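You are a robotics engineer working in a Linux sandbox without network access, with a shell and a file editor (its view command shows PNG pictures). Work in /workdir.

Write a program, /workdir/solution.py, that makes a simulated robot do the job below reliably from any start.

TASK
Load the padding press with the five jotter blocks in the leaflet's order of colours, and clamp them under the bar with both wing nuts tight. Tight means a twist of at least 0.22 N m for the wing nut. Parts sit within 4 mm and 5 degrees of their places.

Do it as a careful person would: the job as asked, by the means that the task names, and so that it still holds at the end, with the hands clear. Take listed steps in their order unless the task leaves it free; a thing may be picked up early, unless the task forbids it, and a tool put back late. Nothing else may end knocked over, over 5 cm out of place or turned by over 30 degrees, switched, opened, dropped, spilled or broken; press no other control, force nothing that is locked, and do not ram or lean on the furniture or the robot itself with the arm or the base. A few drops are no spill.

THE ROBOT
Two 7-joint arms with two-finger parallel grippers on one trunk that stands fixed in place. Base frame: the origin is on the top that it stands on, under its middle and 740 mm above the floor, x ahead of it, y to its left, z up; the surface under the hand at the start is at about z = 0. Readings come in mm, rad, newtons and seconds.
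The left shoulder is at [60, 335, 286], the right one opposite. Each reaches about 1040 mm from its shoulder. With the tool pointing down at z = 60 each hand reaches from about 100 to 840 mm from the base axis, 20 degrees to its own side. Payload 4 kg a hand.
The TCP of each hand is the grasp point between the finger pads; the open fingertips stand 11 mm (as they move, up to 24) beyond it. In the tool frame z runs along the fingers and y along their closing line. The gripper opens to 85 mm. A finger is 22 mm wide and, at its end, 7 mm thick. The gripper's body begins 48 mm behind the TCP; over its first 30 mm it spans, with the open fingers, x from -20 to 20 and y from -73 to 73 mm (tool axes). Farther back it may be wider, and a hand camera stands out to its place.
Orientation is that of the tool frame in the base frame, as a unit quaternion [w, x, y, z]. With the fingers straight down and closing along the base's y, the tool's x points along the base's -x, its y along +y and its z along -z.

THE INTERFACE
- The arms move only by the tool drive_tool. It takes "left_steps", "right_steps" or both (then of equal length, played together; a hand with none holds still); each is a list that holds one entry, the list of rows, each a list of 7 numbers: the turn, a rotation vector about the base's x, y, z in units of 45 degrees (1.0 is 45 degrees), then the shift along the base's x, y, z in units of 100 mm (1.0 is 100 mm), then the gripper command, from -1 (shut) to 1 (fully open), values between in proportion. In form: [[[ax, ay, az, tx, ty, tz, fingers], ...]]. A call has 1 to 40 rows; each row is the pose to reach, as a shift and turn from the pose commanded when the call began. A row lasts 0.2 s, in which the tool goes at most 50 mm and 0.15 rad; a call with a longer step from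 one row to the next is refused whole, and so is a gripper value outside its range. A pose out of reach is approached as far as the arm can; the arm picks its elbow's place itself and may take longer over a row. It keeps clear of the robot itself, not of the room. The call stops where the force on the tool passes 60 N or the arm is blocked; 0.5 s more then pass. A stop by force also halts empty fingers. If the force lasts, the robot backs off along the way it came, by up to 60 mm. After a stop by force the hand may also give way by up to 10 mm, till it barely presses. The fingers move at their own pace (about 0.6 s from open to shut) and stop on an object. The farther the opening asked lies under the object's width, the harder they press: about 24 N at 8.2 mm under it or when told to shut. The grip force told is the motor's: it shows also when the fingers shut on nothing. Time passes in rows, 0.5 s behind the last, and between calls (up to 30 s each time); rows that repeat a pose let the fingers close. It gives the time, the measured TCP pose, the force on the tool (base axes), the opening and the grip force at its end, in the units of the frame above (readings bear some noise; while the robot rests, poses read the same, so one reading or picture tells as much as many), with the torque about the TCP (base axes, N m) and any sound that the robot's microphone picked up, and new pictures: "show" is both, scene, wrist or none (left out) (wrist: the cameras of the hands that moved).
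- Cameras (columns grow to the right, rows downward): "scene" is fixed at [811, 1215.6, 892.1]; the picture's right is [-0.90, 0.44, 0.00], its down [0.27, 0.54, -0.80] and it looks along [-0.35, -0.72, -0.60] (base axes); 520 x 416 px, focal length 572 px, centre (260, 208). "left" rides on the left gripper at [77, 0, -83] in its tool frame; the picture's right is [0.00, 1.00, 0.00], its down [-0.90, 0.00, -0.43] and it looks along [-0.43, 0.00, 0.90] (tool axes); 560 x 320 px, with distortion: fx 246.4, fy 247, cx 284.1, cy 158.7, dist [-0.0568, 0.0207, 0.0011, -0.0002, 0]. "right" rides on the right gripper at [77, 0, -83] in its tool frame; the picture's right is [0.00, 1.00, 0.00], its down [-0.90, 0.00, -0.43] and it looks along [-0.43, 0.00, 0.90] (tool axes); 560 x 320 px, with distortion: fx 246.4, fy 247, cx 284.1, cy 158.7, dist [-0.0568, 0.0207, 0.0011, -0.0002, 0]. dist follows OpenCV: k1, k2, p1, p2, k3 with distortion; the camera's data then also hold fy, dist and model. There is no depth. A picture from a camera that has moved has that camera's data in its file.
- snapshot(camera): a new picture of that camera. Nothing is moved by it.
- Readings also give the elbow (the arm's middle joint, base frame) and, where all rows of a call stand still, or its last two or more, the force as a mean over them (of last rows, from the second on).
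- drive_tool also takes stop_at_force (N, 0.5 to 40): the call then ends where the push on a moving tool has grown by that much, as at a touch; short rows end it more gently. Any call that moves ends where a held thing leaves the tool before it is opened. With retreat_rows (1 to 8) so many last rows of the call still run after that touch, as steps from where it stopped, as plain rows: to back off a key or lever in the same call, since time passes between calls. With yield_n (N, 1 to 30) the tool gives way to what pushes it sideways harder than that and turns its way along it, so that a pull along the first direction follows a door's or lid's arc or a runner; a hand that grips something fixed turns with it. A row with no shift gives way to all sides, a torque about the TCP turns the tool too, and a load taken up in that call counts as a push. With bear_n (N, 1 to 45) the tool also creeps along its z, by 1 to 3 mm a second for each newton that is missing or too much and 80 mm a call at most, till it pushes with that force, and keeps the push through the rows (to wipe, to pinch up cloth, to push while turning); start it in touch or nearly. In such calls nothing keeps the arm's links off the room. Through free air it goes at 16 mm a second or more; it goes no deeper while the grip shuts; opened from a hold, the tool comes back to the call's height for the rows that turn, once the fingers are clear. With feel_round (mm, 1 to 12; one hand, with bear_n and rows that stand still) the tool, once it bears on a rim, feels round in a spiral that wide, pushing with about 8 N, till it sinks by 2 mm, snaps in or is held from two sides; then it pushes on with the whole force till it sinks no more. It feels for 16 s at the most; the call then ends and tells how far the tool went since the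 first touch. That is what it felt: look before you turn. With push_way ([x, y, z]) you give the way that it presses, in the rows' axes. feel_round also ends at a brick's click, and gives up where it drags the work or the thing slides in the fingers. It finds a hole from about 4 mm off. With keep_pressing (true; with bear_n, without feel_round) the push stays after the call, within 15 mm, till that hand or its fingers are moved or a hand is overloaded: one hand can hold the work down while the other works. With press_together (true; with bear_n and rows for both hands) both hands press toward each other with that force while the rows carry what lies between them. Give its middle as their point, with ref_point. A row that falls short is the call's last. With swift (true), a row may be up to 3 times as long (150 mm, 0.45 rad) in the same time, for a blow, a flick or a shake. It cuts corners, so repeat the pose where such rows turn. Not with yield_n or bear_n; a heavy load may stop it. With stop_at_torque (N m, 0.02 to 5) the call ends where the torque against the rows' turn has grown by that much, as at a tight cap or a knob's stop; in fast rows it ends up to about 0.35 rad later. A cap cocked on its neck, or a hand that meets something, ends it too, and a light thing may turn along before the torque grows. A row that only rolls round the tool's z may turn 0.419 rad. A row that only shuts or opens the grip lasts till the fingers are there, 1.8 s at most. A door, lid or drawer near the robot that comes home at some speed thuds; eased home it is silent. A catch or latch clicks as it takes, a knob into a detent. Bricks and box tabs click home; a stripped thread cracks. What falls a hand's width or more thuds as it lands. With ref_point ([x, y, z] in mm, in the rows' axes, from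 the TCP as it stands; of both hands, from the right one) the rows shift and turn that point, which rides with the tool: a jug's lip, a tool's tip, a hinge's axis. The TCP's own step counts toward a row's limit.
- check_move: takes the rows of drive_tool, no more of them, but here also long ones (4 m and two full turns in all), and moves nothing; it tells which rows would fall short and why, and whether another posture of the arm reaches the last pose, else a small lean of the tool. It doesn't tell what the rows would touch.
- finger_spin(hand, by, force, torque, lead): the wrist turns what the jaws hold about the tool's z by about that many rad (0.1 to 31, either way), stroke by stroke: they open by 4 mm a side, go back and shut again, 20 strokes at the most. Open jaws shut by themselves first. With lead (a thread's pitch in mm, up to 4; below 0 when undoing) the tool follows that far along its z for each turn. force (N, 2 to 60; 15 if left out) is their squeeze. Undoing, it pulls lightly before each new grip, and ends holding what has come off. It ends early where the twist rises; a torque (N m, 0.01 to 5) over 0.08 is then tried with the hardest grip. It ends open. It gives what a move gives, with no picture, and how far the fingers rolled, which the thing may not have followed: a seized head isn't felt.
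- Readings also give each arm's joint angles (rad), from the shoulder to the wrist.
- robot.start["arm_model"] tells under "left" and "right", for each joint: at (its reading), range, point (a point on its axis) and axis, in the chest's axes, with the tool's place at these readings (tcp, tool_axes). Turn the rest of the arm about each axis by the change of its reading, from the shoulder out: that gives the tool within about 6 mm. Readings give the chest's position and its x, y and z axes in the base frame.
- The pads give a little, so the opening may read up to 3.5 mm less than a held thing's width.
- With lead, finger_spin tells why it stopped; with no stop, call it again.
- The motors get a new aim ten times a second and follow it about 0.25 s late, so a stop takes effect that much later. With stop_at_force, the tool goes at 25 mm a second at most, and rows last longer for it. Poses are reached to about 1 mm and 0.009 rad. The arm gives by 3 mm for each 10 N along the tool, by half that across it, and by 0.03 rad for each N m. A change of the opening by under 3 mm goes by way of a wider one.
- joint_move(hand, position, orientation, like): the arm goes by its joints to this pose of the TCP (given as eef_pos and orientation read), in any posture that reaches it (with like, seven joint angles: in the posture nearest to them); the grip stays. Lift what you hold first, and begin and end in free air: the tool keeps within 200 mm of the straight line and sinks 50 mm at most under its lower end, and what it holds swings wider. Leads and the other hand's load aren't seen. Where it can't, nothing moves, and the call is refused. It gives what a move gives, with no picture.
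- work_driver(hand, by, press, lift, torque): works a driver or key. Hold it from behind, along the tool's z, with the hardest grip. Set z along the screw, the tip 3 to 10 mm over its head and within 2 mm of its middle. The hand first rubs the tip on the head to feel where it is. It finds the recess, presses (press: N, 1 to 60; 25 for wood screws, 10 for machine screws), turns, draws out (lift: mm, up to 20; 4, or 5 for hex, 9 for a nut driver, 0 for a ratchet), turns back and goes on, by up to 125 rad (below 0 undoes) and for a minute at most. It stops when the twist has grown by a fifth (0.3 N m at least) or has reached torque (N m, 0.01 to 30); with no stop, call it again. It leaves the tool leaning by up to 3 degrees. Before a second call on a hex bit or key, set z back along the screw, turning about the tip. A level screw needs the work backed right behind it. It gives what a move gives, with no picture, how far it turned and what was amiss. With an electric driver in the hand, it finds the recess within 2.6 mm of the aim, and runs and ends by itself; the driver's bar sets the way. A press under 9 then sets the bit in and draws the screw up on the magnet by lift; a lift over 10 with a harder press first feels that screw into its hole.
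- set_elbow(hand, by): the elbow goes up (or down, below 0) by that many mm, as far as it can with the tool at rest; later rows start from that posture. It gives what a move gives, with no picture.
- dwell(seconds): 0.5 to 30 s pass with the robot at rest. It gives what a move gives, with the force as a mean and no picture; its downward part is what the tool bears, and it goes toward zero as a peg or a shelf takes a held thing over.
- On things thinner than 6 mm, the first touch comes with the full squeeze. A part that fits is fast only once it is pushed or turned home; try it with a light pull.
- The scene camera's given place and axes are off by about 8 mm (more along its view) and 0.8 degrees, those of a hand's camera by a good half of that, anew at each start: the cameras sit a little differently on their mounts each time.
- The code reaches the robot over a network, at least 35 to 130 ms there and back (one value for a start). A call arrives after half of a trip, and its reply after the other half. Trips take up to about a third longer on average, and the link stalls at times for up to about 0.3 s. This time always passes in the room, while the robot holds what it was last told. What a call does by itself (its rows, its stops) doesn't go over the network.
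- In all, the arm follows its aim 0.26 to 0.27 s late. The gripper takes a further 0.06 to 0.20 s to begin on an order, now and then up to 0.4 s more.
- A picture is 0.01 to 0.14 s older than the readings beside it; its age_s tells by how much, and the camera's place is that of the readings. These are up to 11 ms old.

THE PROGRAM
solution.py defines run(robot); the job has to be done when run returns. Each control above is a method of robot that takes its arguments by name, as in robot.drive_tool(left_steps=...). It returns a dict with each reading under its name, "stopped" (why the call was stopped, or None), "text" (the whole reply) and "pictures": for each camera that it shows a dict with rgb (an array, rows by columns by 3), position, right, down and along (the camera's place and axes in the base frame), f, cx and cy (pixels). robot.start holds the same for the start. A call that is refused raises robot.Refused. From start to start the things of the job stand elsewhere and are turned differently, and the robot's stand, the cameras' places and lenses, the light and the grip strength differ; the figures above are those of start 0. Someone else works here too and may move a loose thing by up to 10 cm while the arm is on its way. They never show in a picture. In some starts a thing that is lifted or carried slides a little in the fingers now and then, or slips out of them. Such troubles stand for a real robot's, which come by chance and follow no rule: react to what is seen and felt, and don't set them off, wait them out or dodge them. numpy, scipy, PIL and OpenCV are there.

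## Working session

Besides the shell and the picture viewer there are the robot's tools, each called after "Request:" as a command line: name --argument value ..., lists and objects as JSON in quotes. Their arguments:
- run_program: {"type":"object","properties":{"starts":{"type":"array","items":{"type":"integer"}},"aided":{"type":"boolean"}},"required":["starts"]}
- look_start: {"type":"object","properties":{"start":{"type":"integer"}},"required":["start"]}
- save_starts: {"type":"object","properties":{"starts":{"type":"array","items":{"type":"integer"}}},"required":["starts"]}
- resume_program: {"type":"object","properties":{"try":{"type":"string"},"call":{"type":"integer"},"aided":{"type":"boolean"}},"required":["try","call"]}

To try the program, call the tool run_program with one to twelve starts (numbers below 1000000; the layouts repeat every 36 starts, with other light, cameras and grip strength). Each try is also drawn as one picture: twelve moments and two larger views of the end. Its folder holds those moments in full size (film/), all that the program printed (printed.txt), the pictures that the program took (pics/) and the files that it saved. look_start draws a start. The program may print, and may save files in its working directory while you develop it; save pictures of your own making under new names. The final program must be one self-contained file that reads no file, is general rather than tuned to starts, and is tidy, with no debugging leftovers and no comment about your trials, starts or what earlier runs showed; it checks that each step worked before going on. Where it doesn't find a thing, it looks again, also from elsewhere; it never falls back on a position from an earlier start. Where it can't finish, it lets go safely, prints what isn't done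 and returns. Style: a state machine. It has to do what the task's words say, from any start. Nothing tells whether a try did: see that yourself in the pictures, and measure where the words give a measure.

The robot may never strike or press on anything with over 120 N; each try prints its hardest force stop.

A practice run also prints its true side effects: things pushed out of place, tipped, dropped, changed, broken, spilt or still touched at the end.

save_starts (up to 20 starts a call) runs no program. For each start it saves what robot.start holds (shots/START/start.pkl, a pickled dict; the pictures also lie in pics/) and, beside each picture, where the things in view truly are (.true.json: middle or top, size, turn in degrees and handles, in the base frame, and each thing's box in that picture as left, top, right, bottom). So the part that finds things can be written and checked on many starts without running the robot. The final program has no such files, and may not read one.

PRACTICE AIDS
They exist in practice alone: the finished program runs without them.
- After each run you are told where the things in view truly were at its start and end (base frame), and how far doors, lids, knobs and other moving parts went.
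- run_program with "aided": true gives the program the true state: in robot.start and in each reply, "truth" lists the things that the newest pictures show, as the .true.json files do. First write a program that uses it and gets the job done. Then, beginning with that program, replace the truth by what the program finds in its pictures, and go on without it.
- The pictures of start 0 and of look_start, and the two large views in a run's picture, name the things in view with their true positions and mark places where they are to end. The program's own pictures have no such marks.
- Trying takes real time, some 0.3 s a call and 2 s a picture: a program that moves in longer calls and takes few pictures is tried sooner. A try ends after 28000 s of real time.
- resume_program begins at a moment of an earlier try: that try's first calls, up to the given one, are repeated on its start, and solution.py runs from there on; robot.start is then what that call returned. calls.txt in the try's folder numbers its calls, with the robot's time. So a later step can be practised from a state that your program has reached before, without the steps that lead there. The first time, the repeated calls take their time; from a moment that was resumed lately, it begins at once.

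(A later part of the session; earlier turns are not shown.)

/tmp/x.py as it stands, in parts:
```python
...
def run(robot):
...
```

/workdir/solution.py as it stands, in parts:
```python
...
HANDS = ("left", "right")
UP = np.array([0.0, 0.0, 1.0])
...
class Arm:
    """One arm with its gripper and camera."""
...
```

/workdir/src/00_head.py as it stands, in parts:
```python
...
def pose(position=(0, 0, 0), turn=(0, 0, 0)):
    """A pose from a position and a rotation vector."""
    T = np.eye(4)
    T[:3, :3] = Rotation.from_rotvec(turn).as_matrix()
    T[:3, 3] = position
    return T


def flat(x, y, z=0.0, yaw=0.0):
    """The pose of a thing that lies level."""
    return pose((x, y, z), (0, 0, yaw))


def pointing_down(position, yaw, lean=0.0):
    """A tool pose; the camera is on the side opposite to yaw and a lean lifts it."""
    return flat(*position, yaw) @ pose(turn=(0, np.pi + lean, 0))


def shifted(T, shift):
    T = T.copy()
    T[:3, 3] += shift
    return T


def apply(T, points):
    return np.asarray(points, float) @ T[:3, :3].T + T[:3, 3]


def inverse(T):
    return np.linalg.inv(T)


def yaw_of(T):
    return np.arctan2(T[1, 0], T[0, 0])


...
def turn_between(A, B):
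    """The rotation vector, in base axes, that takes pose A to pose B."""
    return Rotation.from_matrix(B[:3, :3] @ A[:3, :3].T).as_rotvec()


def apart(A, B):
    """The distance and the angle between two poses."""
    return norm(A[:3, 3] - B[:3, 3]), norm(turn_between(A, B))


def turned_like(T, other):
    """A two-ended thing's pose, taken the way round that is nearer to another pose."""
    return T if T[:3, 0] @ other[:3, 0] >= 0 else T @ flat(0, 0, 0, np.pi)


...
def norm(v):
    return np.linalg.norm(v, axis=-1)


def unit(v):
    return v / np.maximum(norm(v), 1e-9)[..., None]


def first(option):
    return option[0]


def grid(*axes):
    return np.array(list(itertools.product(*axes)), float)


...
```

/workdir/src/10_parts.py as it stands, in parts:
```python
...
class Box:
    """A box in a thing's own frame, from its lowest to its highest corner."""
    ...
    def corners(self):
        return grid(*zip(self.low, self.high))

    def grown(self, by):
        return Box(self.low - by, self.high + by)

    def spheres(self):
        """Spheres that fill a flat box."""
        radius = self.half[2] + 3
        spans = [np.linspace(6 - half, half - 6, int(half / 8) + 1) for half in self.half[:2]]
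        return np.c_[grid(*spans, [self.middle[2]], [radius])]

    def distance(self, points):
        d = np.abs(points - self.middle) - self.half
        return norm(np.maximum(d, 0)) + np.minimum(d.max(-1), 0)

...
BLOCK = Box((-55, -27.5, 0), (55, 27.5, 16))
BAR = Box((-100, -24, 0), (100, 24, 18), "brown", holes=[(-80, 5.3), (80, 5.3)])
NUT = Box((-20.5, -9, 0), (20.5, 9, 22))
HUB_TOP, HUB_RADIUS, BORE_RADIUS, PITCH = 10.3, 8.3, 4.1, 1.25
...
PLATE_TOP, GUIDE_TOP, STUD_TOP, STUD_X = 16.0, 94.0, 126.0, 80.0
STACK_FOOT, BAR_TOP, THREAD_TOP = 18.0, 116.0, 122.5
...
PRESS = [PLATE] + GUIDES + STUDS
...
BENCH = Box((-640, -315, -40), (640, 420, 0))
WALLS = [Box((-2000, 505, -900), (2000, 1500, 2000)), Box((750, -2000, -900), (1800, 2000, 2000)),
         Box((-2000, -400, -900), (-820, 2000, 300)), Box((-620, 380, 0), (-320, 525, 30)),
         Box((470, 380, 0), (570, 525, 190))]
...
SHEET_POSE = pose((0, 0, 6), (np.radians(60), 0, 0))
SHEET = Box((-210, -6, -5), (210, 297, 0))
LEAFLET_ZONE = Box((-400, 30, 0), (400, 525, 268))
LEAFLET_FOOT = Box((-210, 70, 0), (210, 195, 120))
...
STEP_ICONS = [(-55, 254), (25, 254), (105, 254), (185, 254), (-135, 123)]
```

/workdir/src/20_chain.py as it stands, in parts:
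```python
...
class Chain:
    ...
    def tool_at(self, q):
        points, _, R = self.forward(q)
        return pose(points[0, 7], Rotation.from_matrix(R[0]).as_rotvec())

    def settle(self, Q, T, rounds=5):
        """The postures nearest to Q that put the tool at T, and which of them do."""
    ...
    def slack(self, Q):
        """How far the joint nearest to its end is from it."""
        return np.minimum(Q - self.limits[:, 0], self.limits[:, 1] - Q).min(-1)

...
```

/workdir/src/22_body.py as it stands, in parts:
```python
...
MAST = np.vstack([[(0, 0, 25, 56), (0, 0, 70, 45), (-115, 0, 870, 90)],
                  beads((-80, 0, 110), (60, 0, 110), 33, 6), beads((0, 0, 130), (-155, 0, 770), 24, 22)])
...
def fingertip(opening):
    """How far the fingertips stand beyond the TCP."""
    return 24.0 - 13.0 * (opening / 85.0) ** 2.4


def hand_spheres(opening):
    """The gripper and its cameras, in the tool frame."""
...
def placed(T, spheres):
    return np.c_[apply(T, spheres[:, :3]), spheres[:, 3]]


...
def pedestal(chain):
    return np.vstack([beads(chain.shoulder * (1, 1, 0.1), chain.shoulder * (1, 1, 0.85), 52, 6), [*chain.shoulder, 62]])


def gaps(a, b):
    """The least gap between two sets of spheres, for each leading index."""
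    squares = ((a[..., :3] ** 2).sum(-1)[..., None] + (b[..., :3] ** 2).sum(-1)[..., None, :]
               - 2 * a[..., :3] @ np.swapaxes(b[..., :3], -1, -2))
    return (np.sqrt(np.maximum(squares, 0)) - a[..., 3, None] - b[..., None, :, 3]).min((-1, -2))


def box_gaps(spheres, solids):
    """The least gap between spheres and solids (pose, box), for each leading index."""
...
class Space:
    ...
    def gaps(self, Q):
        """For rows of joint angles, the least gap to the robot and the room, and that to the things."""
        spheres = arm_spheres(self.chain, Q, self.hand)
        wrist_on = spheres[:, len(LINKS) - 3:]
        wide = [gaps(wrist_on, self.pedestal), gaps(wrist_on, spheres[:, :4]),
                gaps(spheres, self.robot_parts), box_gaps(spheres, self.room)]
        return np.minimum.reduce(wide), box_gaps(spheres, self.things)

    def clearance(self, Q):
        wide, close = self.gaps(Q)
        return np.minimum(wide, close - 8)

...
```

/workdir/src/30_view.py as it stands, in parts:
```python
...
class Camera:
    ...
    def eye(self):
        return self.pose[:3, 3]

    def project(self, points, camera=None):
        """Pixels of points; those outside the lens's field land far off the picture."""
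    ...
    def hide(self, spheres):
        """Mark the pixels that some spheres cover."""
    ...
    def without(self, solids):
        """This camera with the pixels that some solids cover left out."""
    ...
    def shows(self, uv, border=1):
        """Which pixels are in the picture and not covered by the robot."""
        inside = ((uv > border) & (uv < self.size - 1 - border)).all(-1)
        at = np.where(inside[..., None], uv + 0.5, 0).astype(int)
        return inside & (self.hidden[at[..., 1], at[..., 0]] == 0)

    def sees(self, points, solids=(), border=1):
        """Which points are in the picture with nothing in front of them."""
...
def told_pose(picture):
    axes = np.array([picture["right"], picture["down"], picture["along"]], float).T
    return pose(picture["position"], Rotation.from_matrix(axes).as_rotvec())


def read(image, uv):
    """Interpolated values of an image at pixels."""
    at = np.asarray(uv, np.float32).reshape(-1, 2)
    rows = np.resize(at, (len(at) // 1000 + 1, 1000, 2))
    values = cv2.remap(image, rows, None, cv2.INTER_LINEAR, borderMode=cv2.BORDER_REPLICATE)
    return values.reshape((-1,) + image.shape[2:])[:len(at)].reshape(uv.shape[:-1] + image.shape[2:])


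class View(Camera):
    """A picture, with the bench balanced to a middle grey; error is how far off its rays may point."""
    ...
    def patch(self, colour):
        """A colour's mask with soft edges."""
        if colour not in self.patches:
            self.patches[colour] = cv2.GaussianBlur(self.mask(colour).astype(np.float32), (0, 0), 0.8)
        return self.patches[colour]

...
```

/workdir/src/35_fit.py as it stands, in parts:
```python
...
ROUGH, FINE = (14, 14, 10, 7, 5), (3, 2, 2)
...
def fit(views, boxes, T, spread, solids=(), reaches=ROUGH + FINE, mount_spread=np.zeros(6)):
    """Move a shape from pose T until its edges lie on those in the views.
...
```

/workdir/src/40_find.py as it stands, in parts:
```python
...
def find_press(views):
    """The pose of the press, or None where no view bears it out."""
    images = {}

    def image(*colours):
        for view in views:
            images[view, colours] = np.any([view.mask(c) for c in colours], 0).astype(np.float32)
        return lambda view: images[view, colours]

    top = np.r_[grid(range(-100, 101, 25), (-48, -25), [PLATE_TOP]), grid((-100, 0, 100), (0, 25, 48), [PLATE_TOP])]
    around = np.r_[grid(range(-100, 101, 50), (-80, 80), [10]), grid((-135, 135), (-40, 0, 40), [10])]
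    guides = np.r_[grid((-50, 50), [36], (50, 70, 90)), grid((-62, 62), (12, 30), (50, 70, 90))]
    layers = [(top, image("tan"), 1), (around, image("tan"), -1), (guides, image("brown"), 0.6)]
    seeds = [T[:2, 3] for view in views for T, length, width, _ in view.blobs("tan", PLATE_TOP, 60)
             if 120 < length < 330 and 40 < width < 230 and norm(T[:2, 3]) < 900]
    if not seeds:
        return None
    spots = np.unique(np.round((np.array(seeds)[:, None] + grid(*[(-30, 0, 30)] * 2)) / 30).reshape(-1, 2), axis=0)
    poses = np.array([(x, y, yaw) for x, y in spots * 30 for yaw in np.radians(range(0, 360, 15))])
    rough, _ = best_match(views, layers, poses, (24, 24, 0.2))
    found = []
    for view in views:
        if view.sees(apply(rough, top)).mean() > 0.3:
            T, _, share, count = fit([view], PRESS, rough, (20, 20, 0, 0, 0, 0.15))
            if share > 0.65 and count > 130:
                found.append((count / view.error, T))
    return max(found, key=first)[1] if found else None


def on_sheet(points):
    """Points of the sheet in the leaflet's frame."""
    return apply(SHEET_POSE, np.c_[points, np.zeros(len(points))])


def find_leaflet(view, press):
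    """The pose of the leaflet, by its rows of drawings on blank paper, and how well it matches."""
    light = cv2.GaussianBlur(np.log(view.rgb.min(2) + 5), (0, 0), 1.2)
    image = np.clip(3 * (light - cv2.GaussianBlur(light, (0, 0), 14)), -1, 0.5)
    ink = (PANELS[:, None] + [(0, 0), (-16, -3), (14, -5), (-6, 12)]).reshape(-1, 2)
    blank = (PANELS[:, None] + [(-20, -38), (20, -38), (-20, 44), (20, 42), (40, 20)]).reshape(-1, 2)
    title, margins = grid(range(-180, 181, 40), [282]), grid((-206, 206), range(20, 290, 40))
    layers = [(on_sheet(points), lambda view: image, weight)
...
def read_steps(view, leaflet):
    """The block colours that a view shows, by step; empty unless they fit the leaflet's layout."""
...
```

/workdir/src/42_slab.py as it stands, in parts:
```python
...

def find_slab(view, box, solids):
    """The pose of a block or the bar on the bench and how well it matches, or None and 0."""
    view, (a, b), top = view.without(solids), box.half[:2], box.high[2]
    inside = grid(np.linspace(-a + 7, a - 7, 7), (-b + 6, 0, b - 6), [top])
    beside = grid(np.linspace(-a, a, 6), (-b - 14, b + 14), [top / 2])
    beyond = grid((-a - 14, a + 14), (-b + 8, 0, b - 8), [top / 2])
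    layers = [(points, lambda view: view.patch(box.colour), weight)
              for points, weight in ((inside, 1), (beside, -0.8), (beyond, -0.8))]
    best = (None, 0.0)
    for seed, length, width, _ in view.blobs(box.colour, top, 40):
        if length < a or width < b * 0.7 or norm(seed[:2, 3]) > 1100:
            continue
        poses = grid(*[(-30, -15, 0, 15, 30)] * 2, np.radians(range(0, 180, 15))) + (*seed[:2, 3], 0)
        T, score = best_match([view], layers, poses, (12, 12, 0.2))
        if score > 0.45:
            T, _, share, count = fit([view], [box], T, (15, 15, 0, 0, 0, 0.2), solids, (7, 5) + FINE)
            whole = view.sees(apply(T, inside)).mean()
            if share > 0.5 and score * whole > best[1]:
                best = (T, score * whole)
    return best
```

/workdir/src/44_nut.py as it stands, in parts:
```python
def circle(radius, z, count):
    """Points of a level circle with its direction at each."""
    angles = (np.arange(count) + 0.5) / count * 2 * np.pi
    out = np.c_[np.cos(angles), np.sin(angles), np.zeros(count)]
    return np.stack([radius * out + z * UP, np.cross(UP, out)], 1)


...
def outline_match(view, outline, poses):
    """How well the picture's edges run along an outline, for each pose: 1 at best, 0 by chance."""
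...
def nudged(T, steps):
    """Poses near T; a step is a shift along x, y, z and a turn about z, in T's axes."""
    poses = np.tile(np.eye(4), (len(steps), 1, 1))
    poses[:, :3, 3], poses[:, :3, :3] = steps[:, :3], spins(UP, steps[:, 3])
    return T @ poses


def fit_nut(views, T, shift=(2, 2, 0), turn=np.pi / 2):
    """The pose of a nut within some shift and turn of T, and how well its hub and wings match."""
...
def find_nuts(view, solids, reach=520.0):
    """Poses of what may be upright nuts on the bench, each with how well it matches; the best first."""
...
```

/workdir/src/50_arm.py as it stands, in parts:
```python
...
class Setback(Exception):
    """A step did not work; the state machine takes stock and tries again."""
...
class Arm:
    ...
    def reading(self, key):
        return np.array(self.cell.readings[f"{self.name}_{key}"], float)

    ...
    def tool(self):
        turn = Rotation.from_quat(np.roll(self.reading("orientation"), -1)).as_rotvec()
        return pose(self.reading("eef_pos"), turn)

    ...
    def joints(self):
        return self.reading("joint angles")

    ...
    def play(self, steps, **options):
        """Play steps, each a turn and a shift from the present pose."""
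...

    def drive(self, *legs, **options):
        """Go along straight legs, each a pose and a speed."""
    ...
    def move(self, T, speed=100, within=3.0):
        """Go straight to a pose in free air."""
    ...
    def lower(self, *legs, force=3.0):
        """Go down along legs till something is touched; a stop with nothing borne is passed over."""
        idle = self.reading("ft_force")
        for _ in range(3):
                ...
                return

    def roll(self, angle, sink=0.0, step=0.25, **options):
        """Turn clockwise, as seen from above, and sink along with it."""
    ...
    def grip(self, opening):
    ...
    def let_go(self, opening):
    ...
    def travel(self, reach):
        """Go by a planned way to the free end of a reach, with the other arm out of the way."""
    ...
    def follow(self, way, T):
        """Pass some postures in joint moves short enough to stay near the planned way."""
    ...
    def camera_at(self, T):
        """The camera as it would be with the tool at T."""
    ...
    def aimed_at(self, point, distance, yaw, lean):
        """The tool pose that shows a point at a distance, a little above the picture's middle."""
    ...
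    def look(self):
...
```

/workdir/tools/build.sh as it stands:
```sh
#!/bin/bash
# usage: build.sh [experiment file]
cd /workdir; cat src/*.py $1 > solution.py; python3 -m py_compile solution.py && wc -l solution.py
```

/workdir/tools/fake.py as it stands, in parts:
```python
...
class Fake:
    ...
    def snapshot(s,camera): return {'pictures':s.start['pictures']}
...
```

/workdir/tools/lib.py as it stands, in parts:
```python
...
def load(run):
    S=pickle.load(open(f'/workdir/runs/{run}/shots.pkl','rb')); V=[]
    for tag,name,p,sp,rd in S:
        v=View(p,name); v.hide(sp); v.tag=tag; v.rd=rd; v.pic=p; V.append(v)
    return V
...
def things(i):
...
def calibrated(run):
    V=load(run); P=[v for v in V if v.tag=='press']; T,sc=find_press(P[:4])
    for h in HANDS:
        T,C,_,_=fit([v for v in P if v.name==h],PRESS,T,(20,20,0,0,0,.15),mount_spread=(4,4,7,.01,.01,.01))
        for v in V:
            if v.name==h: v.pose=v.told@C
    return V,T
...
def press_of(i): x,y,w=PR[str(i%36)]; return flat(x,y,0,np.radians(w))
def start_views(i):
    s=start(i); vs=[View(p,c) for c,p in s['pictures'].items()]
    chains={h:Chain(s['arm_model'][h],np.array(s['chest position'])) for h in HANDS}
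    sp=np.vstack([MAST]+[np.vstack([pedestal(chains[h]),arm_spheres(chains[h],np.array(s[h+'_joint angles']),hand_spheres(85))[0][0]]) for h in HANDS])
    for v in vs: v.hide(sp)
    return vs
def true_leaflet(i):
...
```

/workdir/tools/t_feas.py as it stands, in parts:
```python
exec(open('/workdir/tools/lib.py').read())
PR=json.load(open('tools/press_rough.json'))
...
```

```bash
cd /workdir; python3 - <<'E'
def sub(f,a,b,n=1):
    s=open(f).read(); assert a in s,(f,a); open(f,'w').write(s.replace(a,b,n))
f='tools/lib.py'
sub(f,"v=View(p,name); v.hide","v=View(p,told_pose(p),.02); v.name=name; v.told=v.pose; v.hide")
sub(f,"T,sc=find_press(P[:4])","T=press_of(int(run.split('start')[1]))")
sub(f,"vs=[View(p,c) for c,p in s['pictures'].items()]","vs=[View(p,told_pose(p),.025 if c=='scene' else .02) for c,p in s['pictures'].items()]")
sub(f,"hand_spheres(85))[0][0]","hand_spheres(85))[0]")
E
cat > tools/t.py <<'E'
exec(open('/workdir/tools/lib.py').read())
for r in (0,3,4,11,25,35):
    V,P=calibrated('008_start%d'%r); th=things(r); F=lambda t: flat(*t['centre'][:2],0,np.radians(t['yaw']))
    L=true_leaflet(r); L=flat(-96,-71,0,np.radians(135)) if L is None else L
    solids=[(P,b.grown(3)) for b in PRESS]+[(L@SHEET_POSE,SHEET.grown(10)),(L,LEAFLET_FOOT)]+[(F(t),b.grown(4)) for n,b in (('jotter block',BLOCK),('pressing bar',BAR)) for t in th if t['name']==n]
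    N=[F(t) for t in th if t['name']=='wing nut']+([flat(12,-134)] if r==0 else []); real=[];fake=[]; t0=time.time()
    for v in V[3:]:
        found=find_nuts(v,solids)
        for k,n in enumerate(N):
            m=[f for f in found if apart(f[0],n)[0]<12]; d=apart(v.pose,n)[0]
            if v.without(solids).shows(v.project(apply(n,NUT.corners()))).all() and d<520: real.append('%d:%d(%s)'%(k,d,'%.2f %.2f %d'%(*m[0][1:],apart(m[0][0],n)[0]) if m else '-'))
        fake+=['%d(%.2f %.2f)'%(apart(v.pose,f[0])[0],*f[1:]) for f in found if min(apart(f[0],n)[0] for n in N)>12 and f[1]+f[2]>.7 and BENCH.distance(apply(inverse(P),f[0][:3,3]))<1]
    print(r,'%.1fs'%((time.time()-t0)/len(V)),'REAL',*real,'\n   FAKE',*fake)
E
python3 tools/t.py
```

```text
0 0.3s REAL 0:398(0.83 0.46 1) 1:474(0.73 0.15 1) 1:386(0.92 0.40 1) 
   FAKE
3 0.3s REAL 0:454(-) 0:408(0.57 0.11 1) 0:381(0.92 0.34 1) 1:379(0.86 0.32 1) 0:426(0.78 0.19 2) 1:398(0.86 0.20 2) 0:451(-) 0:417(-) 
   FAKE 493(0.76 0.14) 489(0.73 0.12) 422(0.49 0.21)
4 0.4s REAL 0:368(0.77 0.42 2) 1:366(0.86 0.17 1) 1:348(0.87 0.33 2) 0:428(0.78 0.29 2) 0:350(0.91 0.44 1) 1:355(0.86 0.33 1) 
   FAKE 488(0.59 0.13)
11 0.3s REAL 0:426(0.40 0.32 1) 1:462(0.37 0.23 2) 0:372(0.86 0.21 1) 0:459(0.49 0.23 2) 1:464(0.30 0.15 2) 0:485(0.56 0.26 3) 1:401(0.78 0.24 0) 
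   FAKE
25 0.5s REAL 0:333(0.73 0.39 0) 0:370(0.74 0.24 0) 0:468(0.61 0.20 1) 1:403(0.74 0.37 0) 0:374(-) 0:519(0.58 0.13 2) 
   FAKE
35 0.2s REAL 1:379(0.62 0.17 0) 1:404(0.87 0.36 2) 0:483(0.64 0.15 0) 1:429(0.62 0.22 0) 
   FAKE
```

```bash
cd /workdir; cat > src/60_cell.py <<'E'


# ---------------------------------------------------------------- what is known of the bench

class Part:
    """A loose part of the job."""

    def __init__(self, name, box):
        self.name, self.box, self.width = name, box, 2 * box.half[1]
        self.pose, self.error = None, np.inf    # where it rests and how far off that may be
        self.fitted = False                     # whether it has its place in the press
        self.failed = set()                     # grasps that did not work where it rests

    def seen_at(self, T, error):
        if self.pose is not None:
            T = turned_like(T, self.pose)
        if self.pose is None or apart(T, self.pose)[0] > 35:
            self.failed = set()
        self.pose, self.error = T, error

    def grasp(self, lean, offset):
        """A tool pose in the part's frame, across its width and with the pads just off the ground."""
        tip = fingertip(self.width)
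        x = offset + (tip - 5) * np.sin(lean) - 6 * np.clip(lean / 0.5, -1, 1) * np.cos(lean)
        return pointing_down((x, 0, 2 + tip * np.cos(lean) + 11 * abs(np.sin(lean))), 0, lean)


class Slab(Part):
    """A jotter block or the bar."""

    FITTING_GRASPS = ((0, 0), (0.26, -8), (-0.15, 5), (0.4, -14))
    OFFSETS = (0, -0.35, 0.35, -0.7, 0.7)

    def __init__(self, name, box, level, entry):
        super().__init__(name, box)
        self.seat = flat(0, 0 if box.holes else -0.7, STACK_FOOT + level * BLOCK.high[2])
        self.entry = entry    # the height at which it meets the guides or the studs

    def sighted(self, view, solids):
        """Its pose on the bench, found anywhere in a close view, or None."""
        T, score = find_slab(view, self.box, solids)
        return T if score > 0.4 else None

    def refined(self, view, T, solids):
        """Its pose from a view just above T, or None."""
        found, _, share, count = fit([view], [self.box], T, (5, 5, 0, 0, 0, 0.1), solids, (8, 5) + FINE)
        note('refined', rel(T, found), '%.2f' % share, count)  # dbg
        return found if share > 0.65 and count > 12 and shows_colour(view, found, self.box) > 0.6 else None


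class Nut(Part):
    """A wing nut."""

    FITTING_GRASPS = ((0, 0),)
    OFFSETS = (0,)

    def __init__(self):
        super().__init__("wing nut", NUT)
        self.stud = None    # the x of its stud in the press's frame
        self.twist = 0.0    # the torque that it last stood up to

    def sighted(self, view, solids):
        near = [T for T, hub, wings in find_nuts(view, solids) if hub + wings > 0.8 and apart(T, self.pose)[0] < 25]
        return near[0] if near else None

    def refined(self, view, T, solids):
        found, hub, wings = fit_nut([view], T, (4, 4, 0), 0.3)
        note('refined', rel(T, found), '%.2f %.2f' % (hub, wings))  # dbg
        return found if hub > 0.45 and hub + wings > 0.75 else None


class Cell:
    """The robot and what it knows of the things around it."""

    def __init__(self, robot):
        self.robot, self.readings = robot, robot.start
        self.rng = np.random.default_rng(0)
        self.arms = [Arm(self, name) for name in HANDS]
        self.busy = None    # the arm that travelled last
        self.press = self.leaflet = None
        self.slabs, self.nuts = [], [Nut(), Nut()]
        self.spots = grid(range(-620, 621, 40), range(-300, 401, 40), [10])
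        self.promise = np.exp(-(norm(self.spots / (480, 260, np.inf))) ** 2)    # of finding a part at each spot
        self.decoys = []    # places where something only looked like a nut

    @property
    def parts(self):
        return self.slabs + self.nuts

    def call(self, control, **arguments):
        try:
            self.readings = getattr(self.robot, control)(**arguments)
        except self.robot.Refused as refusal:
            raise Setback(f"{control} was refused: {refusal}") from None
        return self.readings

    def picture(self, camera):
        return self.robot.snapshot(camera=camera)["pictures"][camera]

    def view_of(self, picture, T=None, error=0.025):
        view = View(picture, told_pose(picture) if T is None else T, error)
        view.hide(np.vstack([MAST] + [arm.spheres() for arm in self.arms]))
        return view

    def scene(self):
        return self.view_of(self.picture("scene"))

    def room(self):
        """The solids that the arms give a wide berth."""
        if self.press is None:
            return []
        return [(self.press, wall) for wall in WALLS] + (self.easel() or [(self.press, LEAFLET_ZONE)])

    def easel(self):
        return [] if self.leaflet is None else [(self.leaflet @ SHEET_POSE, SHEET), (self.leaflet, LEAFLET_FOOT)]

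    def things(self, without=None):
        """The solids that the hands may come close to."""
        press = [] if self.press is None else [(self.press, box) for box in PRESS]
        return press + [(part.pose, part.box) for part in self.parts if part.pose is not None and part is not without]

    def clutter(self, view, parts):
        """The press, the leaflet and some parts, grown by as much as a view may misplace them."""
        solids = [(self.press, box) for box in PRESS] + [(part.pose, part.box) for part in parts if part.pose is not None]
        return ([(T, box.grown(view.error * apart(T, view.pose)[0])) for T, box in solids]
                + [(T, box.grown(8 + view.error * apart(T, view.pose)[0])) for T, box in self.easel()])

    def fitted(self):
        return [part for part in self.parts if part.fitted]

    def on_bench(self, T):
        return BENCH.distance(apply(inverse(self.press), T[:3, 3] * (1, 1, 0))) < 20

    def lose(self, part, near):
        """Forget where a part is, and expect it around a point."""
        part.pose, part.error, part.fitted = None, np.inf, False
        self.expect(near, 130, 3.0)
        self.expect(near, 500, 0.1)

    def expect(self, near, spread, weight):
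        self.promise += weight * np.exp(-0.5 * (norm((apply(self.press, self.spots) - near)[:, :2]) / spread) ** 2)

    def searches(self, camera):
        """Which spots a camera shows well enough to find a nut there."""
        spots = apply(self.press, self.spots)
        close = norm(spots - camera.eye) < 420
        close[close] = camera.sees(spots[close], self.things()[:3] + self.easel(), 14)
        return close

    def notice(self, view):
        """Take note of the loose parts in a view."""
        self.notice_slabs(view)
        self.promise[self.searches(view)] *= 0.15
        self.notice_nuts(view)
        note('known', *['%s(%d %d %d|%d)' % (p.name[:2], *p.pose[:2, 3], np.degrees(yaw_of(p.pose)), min(p.error, 99)) for p in self.parts if p.pose is not None and not p.fitted])  # dbg

    def notice_slabs(self, view):
        solids = self.clutter(view, self.fitted())
        for slab in self.slabs:
            if slab.fitted or any(arm.held is slab for arm in self.arms):
                continue
            if slab.pose is not None and shows_colour(view.without(solids), slab.pose, slab.box, unseen=1) < 0.1:
                self.lose(slab, slab.pose[:3, 3])
            T, score = find_slab(view, slab.box, solids)
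            slab.error *= 1.1
            if score > 0.5 and self.on_bench(T):
                error = view.error * apart(T, view.pose)[0] / score ** 2
                if error < slab.error:
                    slab.seen_at(T, error)

    def notice_nuts(self, view):
        loose = [nut for nut in self.nuts if not nut.fitted and all(arm.held is not nut for arm in self.arms)]
        for T, hub, wings in find_nuts(view, self.clutter(view, self.slabs + self.fitted())) if loose else ():
            distance = apart(T, view.pose)[0]
            if hub < 0.45 or not self.on_bench(T) or any(apart(T, decoy)[0] < 12 for decoy in self.decoys):
                continue
            known = [nut for nut in loose if nut.pose is not None and apart(nut.pose, T)[0] < 25]
            nut = (known or [nut for nut in loose if nut.pose is None] or [None])[0]
            if hub + wings > 0.9 and distance < 440 and nut and view.error * distance < nut.error:
                nut.seen_at(T, view.error * distance)
            elif not known:
                self.expect(T[:3, 3], 25, 2.0 * hub)

    def look_around(self, aims, gain, arms=None):
        """A view from the most gainful of some aims, each a point, a distance, a yaw and a lean."""
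        options, found = [], []
        for arm in arms or self.arms:
            for T in (arm.aimed_at(*aim) for aim in aims):
                if 225 < norm(T[:3, 3] - arm.chain.hand * T[:3, 2] - arm.chain.shoulder) < 720:
                    options.append((gain(arm.camera_at(T)) * (0.75 if self.busy is arm.other else 1), arm, T))
        options.sort(key=first, reverse=True)
        spaces = {arm: arm.space() for arm in self.arms}
        for worth, arm, T in options:
            if worth <= 0 or len(found) == 10:
                break
            reach = arm.reach([T], spaces[arm], 30, 20)
            if reach:
                found.append((0.15 * reach.cost - worth / options[0][0] + self.rng.uniform(0, 0.02), reach))
        for _, reach in sorted(found, key=first)[:3]:
            try:
                reach.arm.travel(reach)
                return reach.arm.look()
            except Setback as setback:
                print(f"Another viewpoint is tried, as {setback}.")
        raise Setback("no viewpoint can be reached")

    def look_for_parts(self):
        """Look where a missing part is most likely to be."""
        yaws = np.radians(range(0, 360, 45))
        centres = grid(range(-540, 541, 120), (-220, -100, 20, 140, 260), [0])
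        nearby = np.exp(-0.5 * (norm(centres[:, None] - self.spots) / 110) ** 2) @ self.promise
        chosen = apply(self.press, centres[np.argsort(-nearby * self.rng.uniform(0.5, 1, len(centres)))[:10]])
        aims = [(centre, distance, yaw, 0.25) for centre in chosen for yaw in yaws for distance in (270, 340)]
        view = self.look_around(aims, lambda camera: self.promise[self.searches(camera)].sum())
        self.notice(view)
E
cat > src/70_plan.py <<'E'


# ---------------------------------------------------------------- planning grasps

ENDS = (np.eye(4), flat(0, 0, 0, np.pi))
LEANS = (0, 0.15, -0.15, 0.3, -0.3, 0.45, -0.45, 0.6, -0.6, 0.75, -0.75, 0.9)
GAPES = (14, 7)         # how much wider than a part the fingers open
HOVER = 150.0           # the height of a part's underside as it comes over the press
NUT_GRIP, NUT_GAPE = 25.7, 52.0    # the TCP's height over a nut's underside; an opening that clears its wings

# A way to pick a part up: the reach, the tool pose in the part's frame, the opening, and a name for it.
Pick = collections.namedtuple("Pick", "cost reach grasp opening key")
# A turn of the hand about a stud: the reach down to its start, and how far it can go.
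Turn = collections.namedtuple("Turn", "cost reach angle")


def cheapest(options):
    return min((option for option in options if option), key=first, default=None)


def way_up(T):
    """The way off the bench from a grasp: straight up, then back along the fingers."""
    low = shifted(T, 35 * UP)
    return [T, low, shifted(low, -38 * T[:3, 2]), shifted(low, -75 * T[:3, 2])]


def plan_seat(arm, slab, hold):
    """The reach that seats a slab held in a certain way, and its pose then; or None."""
    space = arm.space(hand_spheres(slab.width + 9), slab)
    heights = np.linspace(0, HOVER - slab.seat[2, 3], 5)
    options = []
    for end in ENDS:
        seat = arm.press @ slab.seat @ end
        reach = arm.reach([shifted(seat @ inverse(hold), height * UP) for height in heights], space)
        options.append(reach and (reach.cost, reach, seat))
    return cheapest(options)


def over_stud(arm, stud, height, yaw):
    """The tool pose that grips a nut whose underside is at a height on a stud."""
    return pointing_down(apply(arm.press, (stud, 0, height + NUT_GRIP)), yaw)


def plan_turn(arm, nut, stud, height, yaws, angle):
    """The best of some starts for a clockwise turn about a stud, or None."""
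    space, options = arm.space(hand_spheres(NUT_GAPE), nut), []
    for yaw in yaws:
        path = [over_stud(arm, stud, height + rise, yaw) for rise in (0, 22, 45)]
        Q, swing = arm.chain.postures(path[0])
        alive, turned, room, track = np.ones(len(Q), bool), np.zeros(len(Q)), np.full(len(Q), 60.0), []
        for done in np.linspace(0, angle, int(angle / 0.3) + 2) if len(Q) else ():
            Q, settled = arm.chain.settle(Q, over_stud(arm, stud, height, yaw - done), 2)
            wide, close = space.gaps(Q)
            alive &= settled & (wide > 10) & (close > 0.5) & (arm.chain.slack(Q) > 0.2)
            if not alive.any():
                break
            turned[alive], room[alive] = done, np.minimum(room, wide)[alive]
            track.append(np.where(alive[:, None], Q, track[-1]) if track else Q)
        for k in np.flatnonzero(turned > 0.5):
            postures = np.array(track)[:, k]
            top = arm.chain.settle(postures[0], path[-1])[0]
            cost = (4 * (angle - turned[k]) + (60 - room[k]) / 25 + 0.12 * norm(top[0] - arm.joints)
                    + 0.5 * abs(postures[len(postures) // 2, 2]) + 0.3 * swing[k] + 0.2 * abs(postures[:, 6].mean()))
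            if space.clearance(top)[0] > 7:
                options.append(Turn(cost, Reach(cost, arm, path, np.vstack([postures[::-1], top])), turned[k]))
    return cheapest(options)


def fitters(cell, part):
    """The arms and grasps with which a part can be fitted to the press, and what each costs."""
    found = []
    for arm in cell.arms:
        for rank, (lean, offset) in enumerate(part.FITTING_GRASPS):
            if isinstance(part, Slab):
                plan = plan_seat(arm, part, inverse(part.grasp(lean, offset)))
            else:
                plan = cheapest(plan_turn(arm, part, stud, THREAD_TOP, np.radians(range(0, 360, 60)), np.pi)
                                for stud in cell.free_studs())
            if plan:
                found.append((plan[0] + 0.5 * rank, arm, lean, offset))
    return found


def plan_pick(part, T, choices, enough=3):
    """The best pick of a part at T among the first few choices that work; each is a cost, an arm and a grasp."""
    spaces, options = {}, []
    for (extra, arm, lean, offset), gape, end in itertools.product(choices, GAPES, (0, 1)):
        key, grasp = (arm.name, lean, offset, end), ENDS[end] @ part.grasp(lean, offset)
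        if key in part.failed or any(option.key == key for option in options):
            continue
        if (arm, gape) not in spaces:
            spaces[arm, gape] = arm.space(hand_spheres(part.width + gape), part)
        path = way_up(T @ grasp)
        reach = arm.reach(path, spaces[arm, gape])
        if reach and box_gaps(placed(path[-1] @ inverse(grasp), part.box.spheres()), spaces[arm, gape].things) > 0:
            cost = extra + reach.cost + (GAPES[0] - gape) / 4 + 0.5 * (arm.cell.busy is arm.other)
            options.append(Pick(cost, reach, grasp, part.width + gape, key))
            if len(options) >= enough:
                break
    return cheapest(options)


def any_grasps(cell, part):
    """Every grasp by which a part can be moved elsewhere, the plainest first."""
    return sorted(((2 * abs(lean) + 2 * abs(share), arm, lean, share * part.box.half[0])
                   for arm in cell.arms for lean in LEANS for share in part.OFFSETS), key=first)


def plan_put_down(arm, choices):
    """A reach that lays the held part on a free spot from which one of the choices can fit it."""
    cell, part = arm.cell, arm.held
    spots = apply(cell.press, grid(range(-550, 551, 50), range(-240, 300, 45), [0]))
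    discs = np.c_[spots + 10 * UP, np.full(len(spots), part.box.half[0] + 45)][:, None]
    bases = np.vstack([MAST] + [pedestal(each.chain) for each in cell.arms])
    room = np.minimum(box_gaps(discs, cell.things() + cell.room()), gaps(discs, bases) - 20)
    room = np.minimum(room, -BENCH.distance(apply(inverse(cell.press), spots) - 39 * UP * 0 + 0) * 0 + 99)
    off_range = {each: np.maximum(np.abs(norm((spots - each.chain.shoulder)[:, :2]) - 470) - 150, 0) for each in cell.arms}
    rank = (norm(spots - arm.tool[:3, 3]) + 0.5 * norm(spots - cell.press[:3, 3]) - 2 * np.minimum(room, 40)
            + 3 * off_range[arm] + 5 * np.min([off_range[each] + 30 * (each is not arm) for _, each, *_ in choices], 0))
    space = arm.space(hand_spheres(part.width + GAPES[0]))
    for k in [k for k in np.argsort(rank) if room[k] > 0][:30]:
        lays = [flat(*spots[k], yaw) for yaw in np.radians(range(0, 360, 45))]
        reaches = [arm.reach(way_up(T @ inverse(arm.hold)), space, -6, 20) for T in lays]
        for reach, T in sorted(((reach, T) for reach, T in zip(reaches, lays) if reach), key=lambda pair: pair[0].cost)[:3]:
            onward = plan_pick(part, T, choices)
            if onward and onward.cost < min(choices, key=first)[0] + 2.5:
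                return reach, T
    raise Setback(f"there is no free spot for the {part.name}")
E
python3 - <<'E'
def sub(f,a,b,n=1):
    s=open(f).read(); assert a in s,(f,a); open(f,'w').write(s.replace(a,b,n))
sub('/workdir/src/70_plan.py',"    room = np.minimum(room, -BENCH.distance(apply(inverse(cell.press), spots) - 39 * UP * 0 + 0) * 0 + 99)\n","")
sub('/workdir/src/70_plan.py',"range(-550, 551, 50), range(-240, 300, 45)","range(-500, 501, 50), range(-200, 300, 45)")
sub('/workdir/src/60_cell.py',"    def on_bench(",'''    def free_studs(self):
        return [stud for stud in (-STUD_X, STUD_X) if all(nut.stud != stud for nut in self.nuts if nut.fitted)]

    def on_bench(''')
sub('/workdir/src/42_slab.py',"def find_slab(",'''def shows_colour(view, T, box, unseen=0.0):
    """The share of a slab's top that has its colour in a view."""
    uv = view.project(apply(T, grid(*[np.linspace(6 - half, half - 6, 7) for half in box.half[:2]], [box.high[2]])))
    shown = view.shows(uv)
    return read(view.patch(box.colour), uv)[shown].mean() if shown.mean() > 0.25 + 0.5 * unseen else unseen


def find_slab(''')
E
cat > src/80_job.py <<'E'


# ---------------------------------------------------------------- the state machine

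SNUG, TIGHT = 0.2, 0.36    # N m: a nut bears on the bar; it is tight with room to spare
MOST_SETBACKS = 30


class Job:
    """Each state does one step, checks it and returns the next state."""

    def __init__(self, robot):
        self.cell = Cell(robot)
        self.part = None        # the part in hand or next to fetch
        self.choices = None     # the arms and grasps that can fit it
        self.plan = None        # how it is to be picked
        self.surveyed = False
        self.setbacks = 0

    def run(self, state):
        while state:
            checkpoint(self, state)  # dbg
            try:
                state = state()
            except Setback as setback:
                print(f"Setback: {setback}.")
                note('SETBACK', setback)  # dbg
                self.setbacks += 1
                state = self.back_off if self.setbacks < MOST_SETBACKS else self.give_up

    def take_stock(self):
        """Choose the next step from what is known."""
        cell = self.cell
        if cell.press is None:
            return self.locate_press
        if not cell.slabs:
            return self.read_leaflet
        if any(arm.press is None for arm in cell.arms):
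            return self.calibrate
        if any(arm.held for arm in cell.arms):
            return self.put_down
        if not self.surveyed:
            return self.survey
        started = [nut for nut in cell.nuts if nut.fitted]
        if any(nut.pose[2, 3] > BAR_TOP + 1.5 and nut.twist < SNUG for nut in started):
            return self.turn_nut
        waiting = [part for part in cell.parts if not part.fitted]
        if not waiting:
            return self.turn_nut if any(nut.twist < TIGHT for nut in started) else self.finish
        if isinstance(waiting[0], Nut):
            waiting.sort(key=lambda nut: nut.pose is None)
        self.part = waiting[0]
        return self.search if self.part.pose is None else self.plan_fetch

    def back_off(self):
        """Lift the hand that was at work, if it is low."""
        arm = self.cell.busy
        if arm:
            if not arm.held and arm.opening < 1:
                arm.grip(min(arm.width + 12 if arm.width > 25 else NUT_GAPE, 85))
            if arm.tool[2, 3] < 190:
                path = way_up(arm.tool)
                arm.drive((path[1], 40), (path[-1], 80))
        return self.take_stock

    # ---- getting to know the bench

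    def locate_press(self):
        cell = self.cell
        views = [cell.view_of(picture) for picture in cell.robot.start["pictures"].values()]
        for arm in cell.arms:
            arm.move(shifted(arm.tool, max(420 - arm.tool[2, 3], 0) * UP), 150, 10)
        senses = [-np.sign(arm.joints[6]) for arm in cell.arms]
        for _ in range(3):
            cell.press = find_press(views)
            if cell.press is not None:
                return self.take_stock
            for arm, sense in zip(cell.arms, senses):
                q = np.r_[arm.joints[:6], np.clip(arm.joints[6] + 1.6 * sense, -2.9, 2.9)]
                arm.follow([q], arm.chain.tool_at(q))
                views.append(arm.look())
            views.append(cell.scene())
        raise Setback("the press is not to be seen")

    def read_leaflet(self):
        cell, steps, visited = self.cell, {}, []
        guess, _ = find_leaflet(cell.scene(), cell.press)

        def gain(camera):
            icons = apply(guess, on_sheet(np.array(STEP_ICONS)))
            around = apply(guess, on_sheet(grid(range(-240, 241, 80), (20, 150, 290))))
            wanted = np.array([1 if step in steps else 3 for step in range(len(icons))])
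            facing = np.minimum(unit(camera.eye - icons) @ (guess @ SHEET_POSE)[:3, 2], 0.8)
            worth = (camera.sees(icons, border=15) * wanted * facing).sum() * (1 + camera.sees(around).mean())
            return worth * np.prod([1 - 0.7 * np.exp(-norm(camera.eye - eye) / 100) for eye in visited])

        for _ in range(6):
            aims = [(apply(guess, on_sheet([(x, 170)]))[0], distance, yaw_of(guess) + np.radians(yaw), lean)
                    for x in (-90, 0, 90) for distance in (370, 470) for yaw in range(0, 181, 30) for lean in (0, -0.25, -0.5)]
            view = cell.look_around(aims, gain)
            visited.append(view.eye)
            leaflet, score = find_leaflet(view, cell.press)
            found = read_steps(view, leaflet) if score > 1.0 else {}
            note('leaflet', rel(cell.press, leaflet), '%.2f' % score, found)  # dbg
            if found:
                guess = cell.leaflet = leaflet
                steps.update(found)
            if len(set(steps.values())) == len(STEP_ICONS):
                order = [steps[step] for step in sorted(steps)]
                print("The leaflet's order:", ", ".join(order))
                cell.slabs = [Slab(f"{colour} block", Box(BLOCK.low, BLOCK.high, colour), level, GUIDE_TOP)
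                              for level, colour in enumerate(order)] + [Slab("bar", BAR, len(order), STUD_TOP)]
                return self.take_stock
        raise Setback("the leaflet cannot be read")

    def calibrate(self):
        """Find how an arm's camera sits on its mount, and the press exactly, from views all round it."""
        cell = self.cell
        arm = min((arm for arm in cell.arms if arm.press is None), key=lambda arm: arm is not cell.busy)
        middle, corners = apply(cell.press, (0, 10, 50)), apply(cell.press, np.vstack([box.corners() for box in PRESS]))
        quarters = np.arange(4) * np.pi / 2 + cell.rng.uniform(-0.2, 0.2)
        views, sense = [], np.sign(arm.joints[6] * arm.chain.signs[6])
        for quarter in yaw_of(arm.tool) + np.pi + sense * quarters:
            aims = [(middle, distance, quarter + turn, lean) for turn in (0, -0.35, 0.35, -0.7, 0.7)
                    for distance in (240, 290, 340) for lean in (0, 0.25, -0.2)]

            def gain(camera):
                alike = max([(camera.pose[:3, 0] @ view.pose[:3, 0]) for view in views] + [0])
                return camera.sees(corners).mean() * (1 - 0.5 * alike) - norm(camera.eye - middle) / 1000

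            views.append(cell.look_around(aims, gain, [arm]))
        press, change, share, count = fit(views, PRESS, cell.press, (20, 20, 0, 0, 0, 0.15), mount_spread=(4, 4, 7, 0.01, 0.01, 0.01))
        note('calib', arm.name, rel(np.eye(4), press), rel(np.eye(4), change), '%.2f' % share, count)  # dbg
        if share < 0.65 or count < 400:
            again = find_press(views)
            cell.press = cell.press if again is None else again
            raise Setback(f"the {arm.name} camera's views of the press do not agree")
        cell.press = arm.press = press
        arm.mount = arm.mount @ change
        for view in views:
            view.error = 0.008
            cell.notice(view)
        return self.take_stock

    def survey(self):
        """Find all parts before anything is moved."""
        cell = self.cell
        cell.notice_slabs(cell.scene())
        for _ in range(10):
            if all(part.pose is not None for part in cell.parts):
                break
            cell.look_for_parts()
        self.surveyed = True
        return self.take_stock

    def search(self):
        cell, kind = self.cell, [self.part] if isinstance(self.part, Slab) else self.cell.nuts
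        cell.notice_slabs(cell.scene())
        for _ in range(8):
            if any(part.pose is not None and not part.fitted for part in kind):
                return self.take_stock
            cell.look_for_parts()
        cell.decoys.clear()
        self.setbacks += 5
        raise Setback(f"the {self.part.name} is not to be found")

    # ---- fetching a part

    def plan_fetch(self):
        """Plan a grasp that can fit the part, or else one that can move it to a better spot."""
        cell, part = self.cell, self.part
        self.choices = sorted(fitters(cell, part), key=first)
        if not self.choices:
            self.setbacks += 10
            raise Setback(f"no arm can bring the {part.name} to its place")
        self.plan = plan_pick(part, part.pose, self.choices, 8) or plan_pick(part, part.pose, any_grasps(cell, part), 6)
        if self.plan:
            note('plan', part.name, self.plan.key, '%.1f' % self.plan.cost, self.plan.opening)  # dbg
            return self.approach
        aims = [(part.pose[:3, 3], distance, yaw, lean) for distance in (220, 300) for lean in (0, 0.3) for yaw in np.radians(range(0, 360, 30))]
        part.error, part.failed = np.inf, set()
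        outline = apply(part.pose, part.box.grown(20).corners())
        cell.notice(cell.look_around(aims, lambda camera: camera.sees(outline, cell.things(part)).mean() * cell.rng.uniform(0.8, 1)))
        raise Setback(f"no grasp reaches the {part.name}")

    def approach(self):
        """Hover over the part and see where it really is."""
        cell, part, plan = self.cell, self.part, self.plan
        arm, expected = plan.reach.arm, part.pose
        arm.grip(plan.opening)
        arm.travel(plan.reach)
        view = arm.look()
        T = part.sighted(view, cell.clutter(view, cell.fitted()))
        if T is None:
            part.failed.add(plan.key)
            cell.decoys.append(expected)
            cell.lose(part, expected[:3, 3])
            cell.notice(view)
            raise Setback(f"the {part.name} is not where it was seen")
        part.seen_at(T, 0.0)
        cell.notice(view)
        part.seen_at(turned_like(T, expected), 2.0)
        distance, angle = apart(part.pose, expected)
        note('hover', rel(expected, part.pose))  # dbg
        space = arm.space(hand_spheres(plan.opening), part)
        if distance > 12 or angle > 0.2 or not arm.reach(way_up(part.pose @ plan.grasp), space, 0, 5):
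            return self.plan_fetch
        return self.pick

    def pick(self):
        cell, part, plan = self.cell, self.part, self.plan
        arm = plan.reach.arm
        part.failed.add(plan.key)
        arm.move(way_up(part.pose @ plan.grasp)[1], 120)
        view = arm.look()
        T = part.refined(view, part.pose, cell.things(part))
        if T is None:
            raise Setback(f"the {part.name} does not lie as it did a moment ago")
        path = way_up(T @ plan.grasp)
        arm.move(shifted(path[0], 22 * UP), 100, 1.5)
        arm.lower((shifted(path[0], 4 * UP), 25), (path[0], 10), force=5)
        if apart(arm.tool, path[0])[0] > 3:
            raise Setback(f"the fingers do not get down beside the {part.name}")
        hold = inverse(arm.tool) @ T
        arm.grip(0)
        if abs(arm.width - part.width) > 3.5:
            arm.grip(plan.opening)
            raise Setback(f"the fingers did not close on the {part.name}")
        hold[1, 3] = 0
        arm.held, arm.hold, part.pose, part.error, part.failed = part, hold, None, np.inf, set()
        if not arm.drive((path[1], 60), (path[-1], 120)):
            raise Setback(f"the {part.name} does not come up freely")
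        if all(choice[1:] != (arm, *plan.key[1:3]) for choice in self.choices):
            return self.put_down
        return self.seat_slab if isinstance(part, Slab) else self.start_nut

    def put_down(self):
        """Lay the held part on a free spot, to be picked up afresh."""
        cell = self.cell
        arm = next(arm for arm in cell.arms if arm.held)
        part = arm.held
        arm.hold = part.in_hand(arm)
        reach, spot = plan_put_down(arm, self.choices)
        note('put down at', rel(np.eye(4), spot))  # dbg
        arm.travel(reach)
        arm.hold = part.in_hand(arm)
        path = way_up(spot @ inverse(arm.hold))
        arm.move(path[1], 100)
        arm.lower((shifted(path[0], 5 * UP), 25), (shifted(path[0], -6 * UP), 6))
        if arm.tool[2, 3] > path[0][2, 3] + 8:
            raise Setback(f"something is in the way of the {part.name}")
        arm.let_go(part.width + GAPES[0])
        part.seen_at(spot, 5.0)
        arm.drive((path[1], 60), (path[-1], 120))
        return self.take_stock

    # ---- loading the press

    def seat_slab(self):
        slab, arm = self.part, self.plan.reach.arm
        plan = plan_seat(arm, slab, arm.hold)
        if not plan:
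            return self.put_down
        _, reach, seat = plan
        arm.travel(reach)

        def at(height, aside=(0, 0)):
            return seat @ pose((*aside, height - seat[2, 3])) @ inverse(arm.hold)

        arm.hold = slab.in_hand(arm)
        space = arm.space(hand_spheres(slab.width + 9), slab)
        if not arm.reach([at(seat[2, 3]), at(slab.entry), at(HOVER)], space, 0, 5):
            return self.put_down
        for aside in ((0, 0), (0, 0), (0.8, 0), (-0.8, 0), (0, 0.8), (0, -0.8), (1.6, 0), (-1.6, 0)):
            arm.move(at(slab.entry + 7, aside), 80)
            arm.hold = slab.in_hand(arm)
            arm.move(at(slab.entry + 3, aside), 30, 0.4)
            arm.lower((at(slab.entry - 4, aside), 4), (at(seat[2, 3] + 4, aside), 50), (at(seat[2, 3] - 3, aside), 4))
            note('lowered', rel(arm.press, arm.tool @ arm.hold))  # dbg
            if (arm.tool @ arm.hold)[2, 3] < seat[2, 3] + 2.5:
                arm.let_go(slab.width + 9)
                slab.pose = seat
                arm.drive((shifted(arm.tool, 20 * UP), 50), (at(HOVER + 20), 100))
                return self.check_slab
        arm.move(at(HOVER), 80)
        raise Setback(f"the {slab.name} does not go into the press")

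    def check_slab(self):
        cell, slab, arm = self.cell, self.part, self.plan.reach.arm
        view = arm.look()
        T, _, share, count = fit([view], [slab.box], slab.pose, (3, 3, 1, 0.02, 0.02, 0.05), cell.things(slab), (5,) + FINE)
        distance, angle = apart(T, slab.pose)
        note('RESULT', slab.name, rel(arm.press, T), '%.2f' % share, count, '%.2f' % shows_colour(view, T, slab.box))  # dbg
        if share < 0.5 or distance > 3.5 or angle > 0.07 or shows_colour(view, T, slab.box) < 0.5:
            cell.lose(slab, slab.pose[:3, 3])
            raise Setback(f"the {slab.name} does not sit right")
        slab.fitted = True
        return self.take_stock

    # ---- clamping

    def start_nut(self):
        """Set the held nut on a stud and turn it till its thread holds."""
        cell, nut, arm = self.cell, self.part, self.plan.reach.arm
        turns = [(plan_turn(arm, nut, stud, THREAD_TOP, np.radians(range(0, 360, 30)), 4.7), stud) for stud in cell.free_studs()]
        turn, stud = min((option for option in turns if option[0]), key=lambda option: option[0].cost, default=(None, None))
        if not turn:
            return self.put_down
        arm.travel(turn.reach)
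        start = turn.reach.path[0] @ nut.grasp(0, 0).T.round()[:4, :4] if False else turn.reach.path[0] @ inverse(nut.grasp(0, 0))
        arm.hold = turned_like(nut.in_hand(arm), inverse(nut.grasp(0, 0)))

        def at(height, aside):
            return start @ pose((aside, 0, height - start[2, 3])) @ inverse(arm.hold)

        for aside in (0, 1.2, -1.2):
            arm.move(at(STUD_TOP + 3, aside), 50, 0.4)
            arm.lower((at(THREAD_TOP - 4, aside), 3))
            touch = (arm.tool @ arm.hold)[2, 3]
            if touch > THREAD_TOP + 1.5:
                arm.play([(np.zeros(3), np.zeros(3))] * 2, bear_n=6, feel_round=3)
            felt = (arm.tool @ arm.hold)[2, 3]  # dbg
            arm.roll(turn.angle, step=0.16, bear_n=5)
            low = arm.tool
            arm.drive((shifted(low, 6 * UP), 3), stop_at_force=8)
            note('engage', '%.1f %.1f %.1f %.1f' % (touch, felt, (low @ arm.hold)[2, 3], (arm.tool @ arm.hold)[2, 3]), arm.reading('ft_force'))  # dbg
            if arm.tool[2, 3] < low[2, 3] + 2.5 and (low @ arm.hold)[2, 3] < STUD_TOP:
                height = min((arm.tool @ arm.hold)[2, 3], THREAD_TOP)
                nut.pose = flat(*apply(arm.press, (stud, 0, height)), yaw_of(arm.tool) + np.pi)
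                nut.stud, nut.fitted, nut.twist = stud, True, 0.0
                arm.let_go(NUT_GAPE)
                arm.drive((shifted(arm.tool, 45 * UP), 80))
                return self.take_stock
            arm.drive((shifted(arm.tool, 8 * UP), 30))
            arm.roll(-turn.angle)
        arm.drive((shifted(arm.tool, 40 * UP), 80))
        raise Setback("the nut does not catch the thread")

    def turn_nut(self):
        """Turn the slacker nut; the bar stays level, as neither is tightened before both are down."""
        cell = self.cell
        started = [nut for nut in cell.nuts if nut.fitted]
        nut = min(started, key=lambda nut: (max(nut.twist, SNUG / 2), -nut.pose[2, 3]))
        others = [other for other in started if other is not nut]
        floor = BAR_TOP - 6 if others else BAR_TOP + 1
        limit = TIGHT if others and others[0].twist >= SNUG else SNUG

        def plan(arms):
            yaws = yaw_of(nut.pose) + np.array([0, np.pi])
            turns = [plan_turn(arm, nut, nut.stud, nut.pose[2, 3], yaws, np.pi) for arm in arms]
            return cheapest(turn and turn._replace(cost=turn.cost + 1.5 * (turn.reach.arm is not cell.busy)) for turn in turns)

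        for arms in (cell.arms, None):
            turn = plan(arms or [arm])
            if not turn:
                raise Setback("no arm can turn the nut")
            arm, expected = turn.reach.arm, nut.pose
            arm.grip(NUT_GAPE)
            arm.travel(turn.reach)
            T, hub, wings = fit_nut([arm.look()], expected, (3, 3, 0))
            note('on stud', rel(expected, T), '%.2f %.2f' % (hub, wings))  # dbg
            if hub < 0.4:
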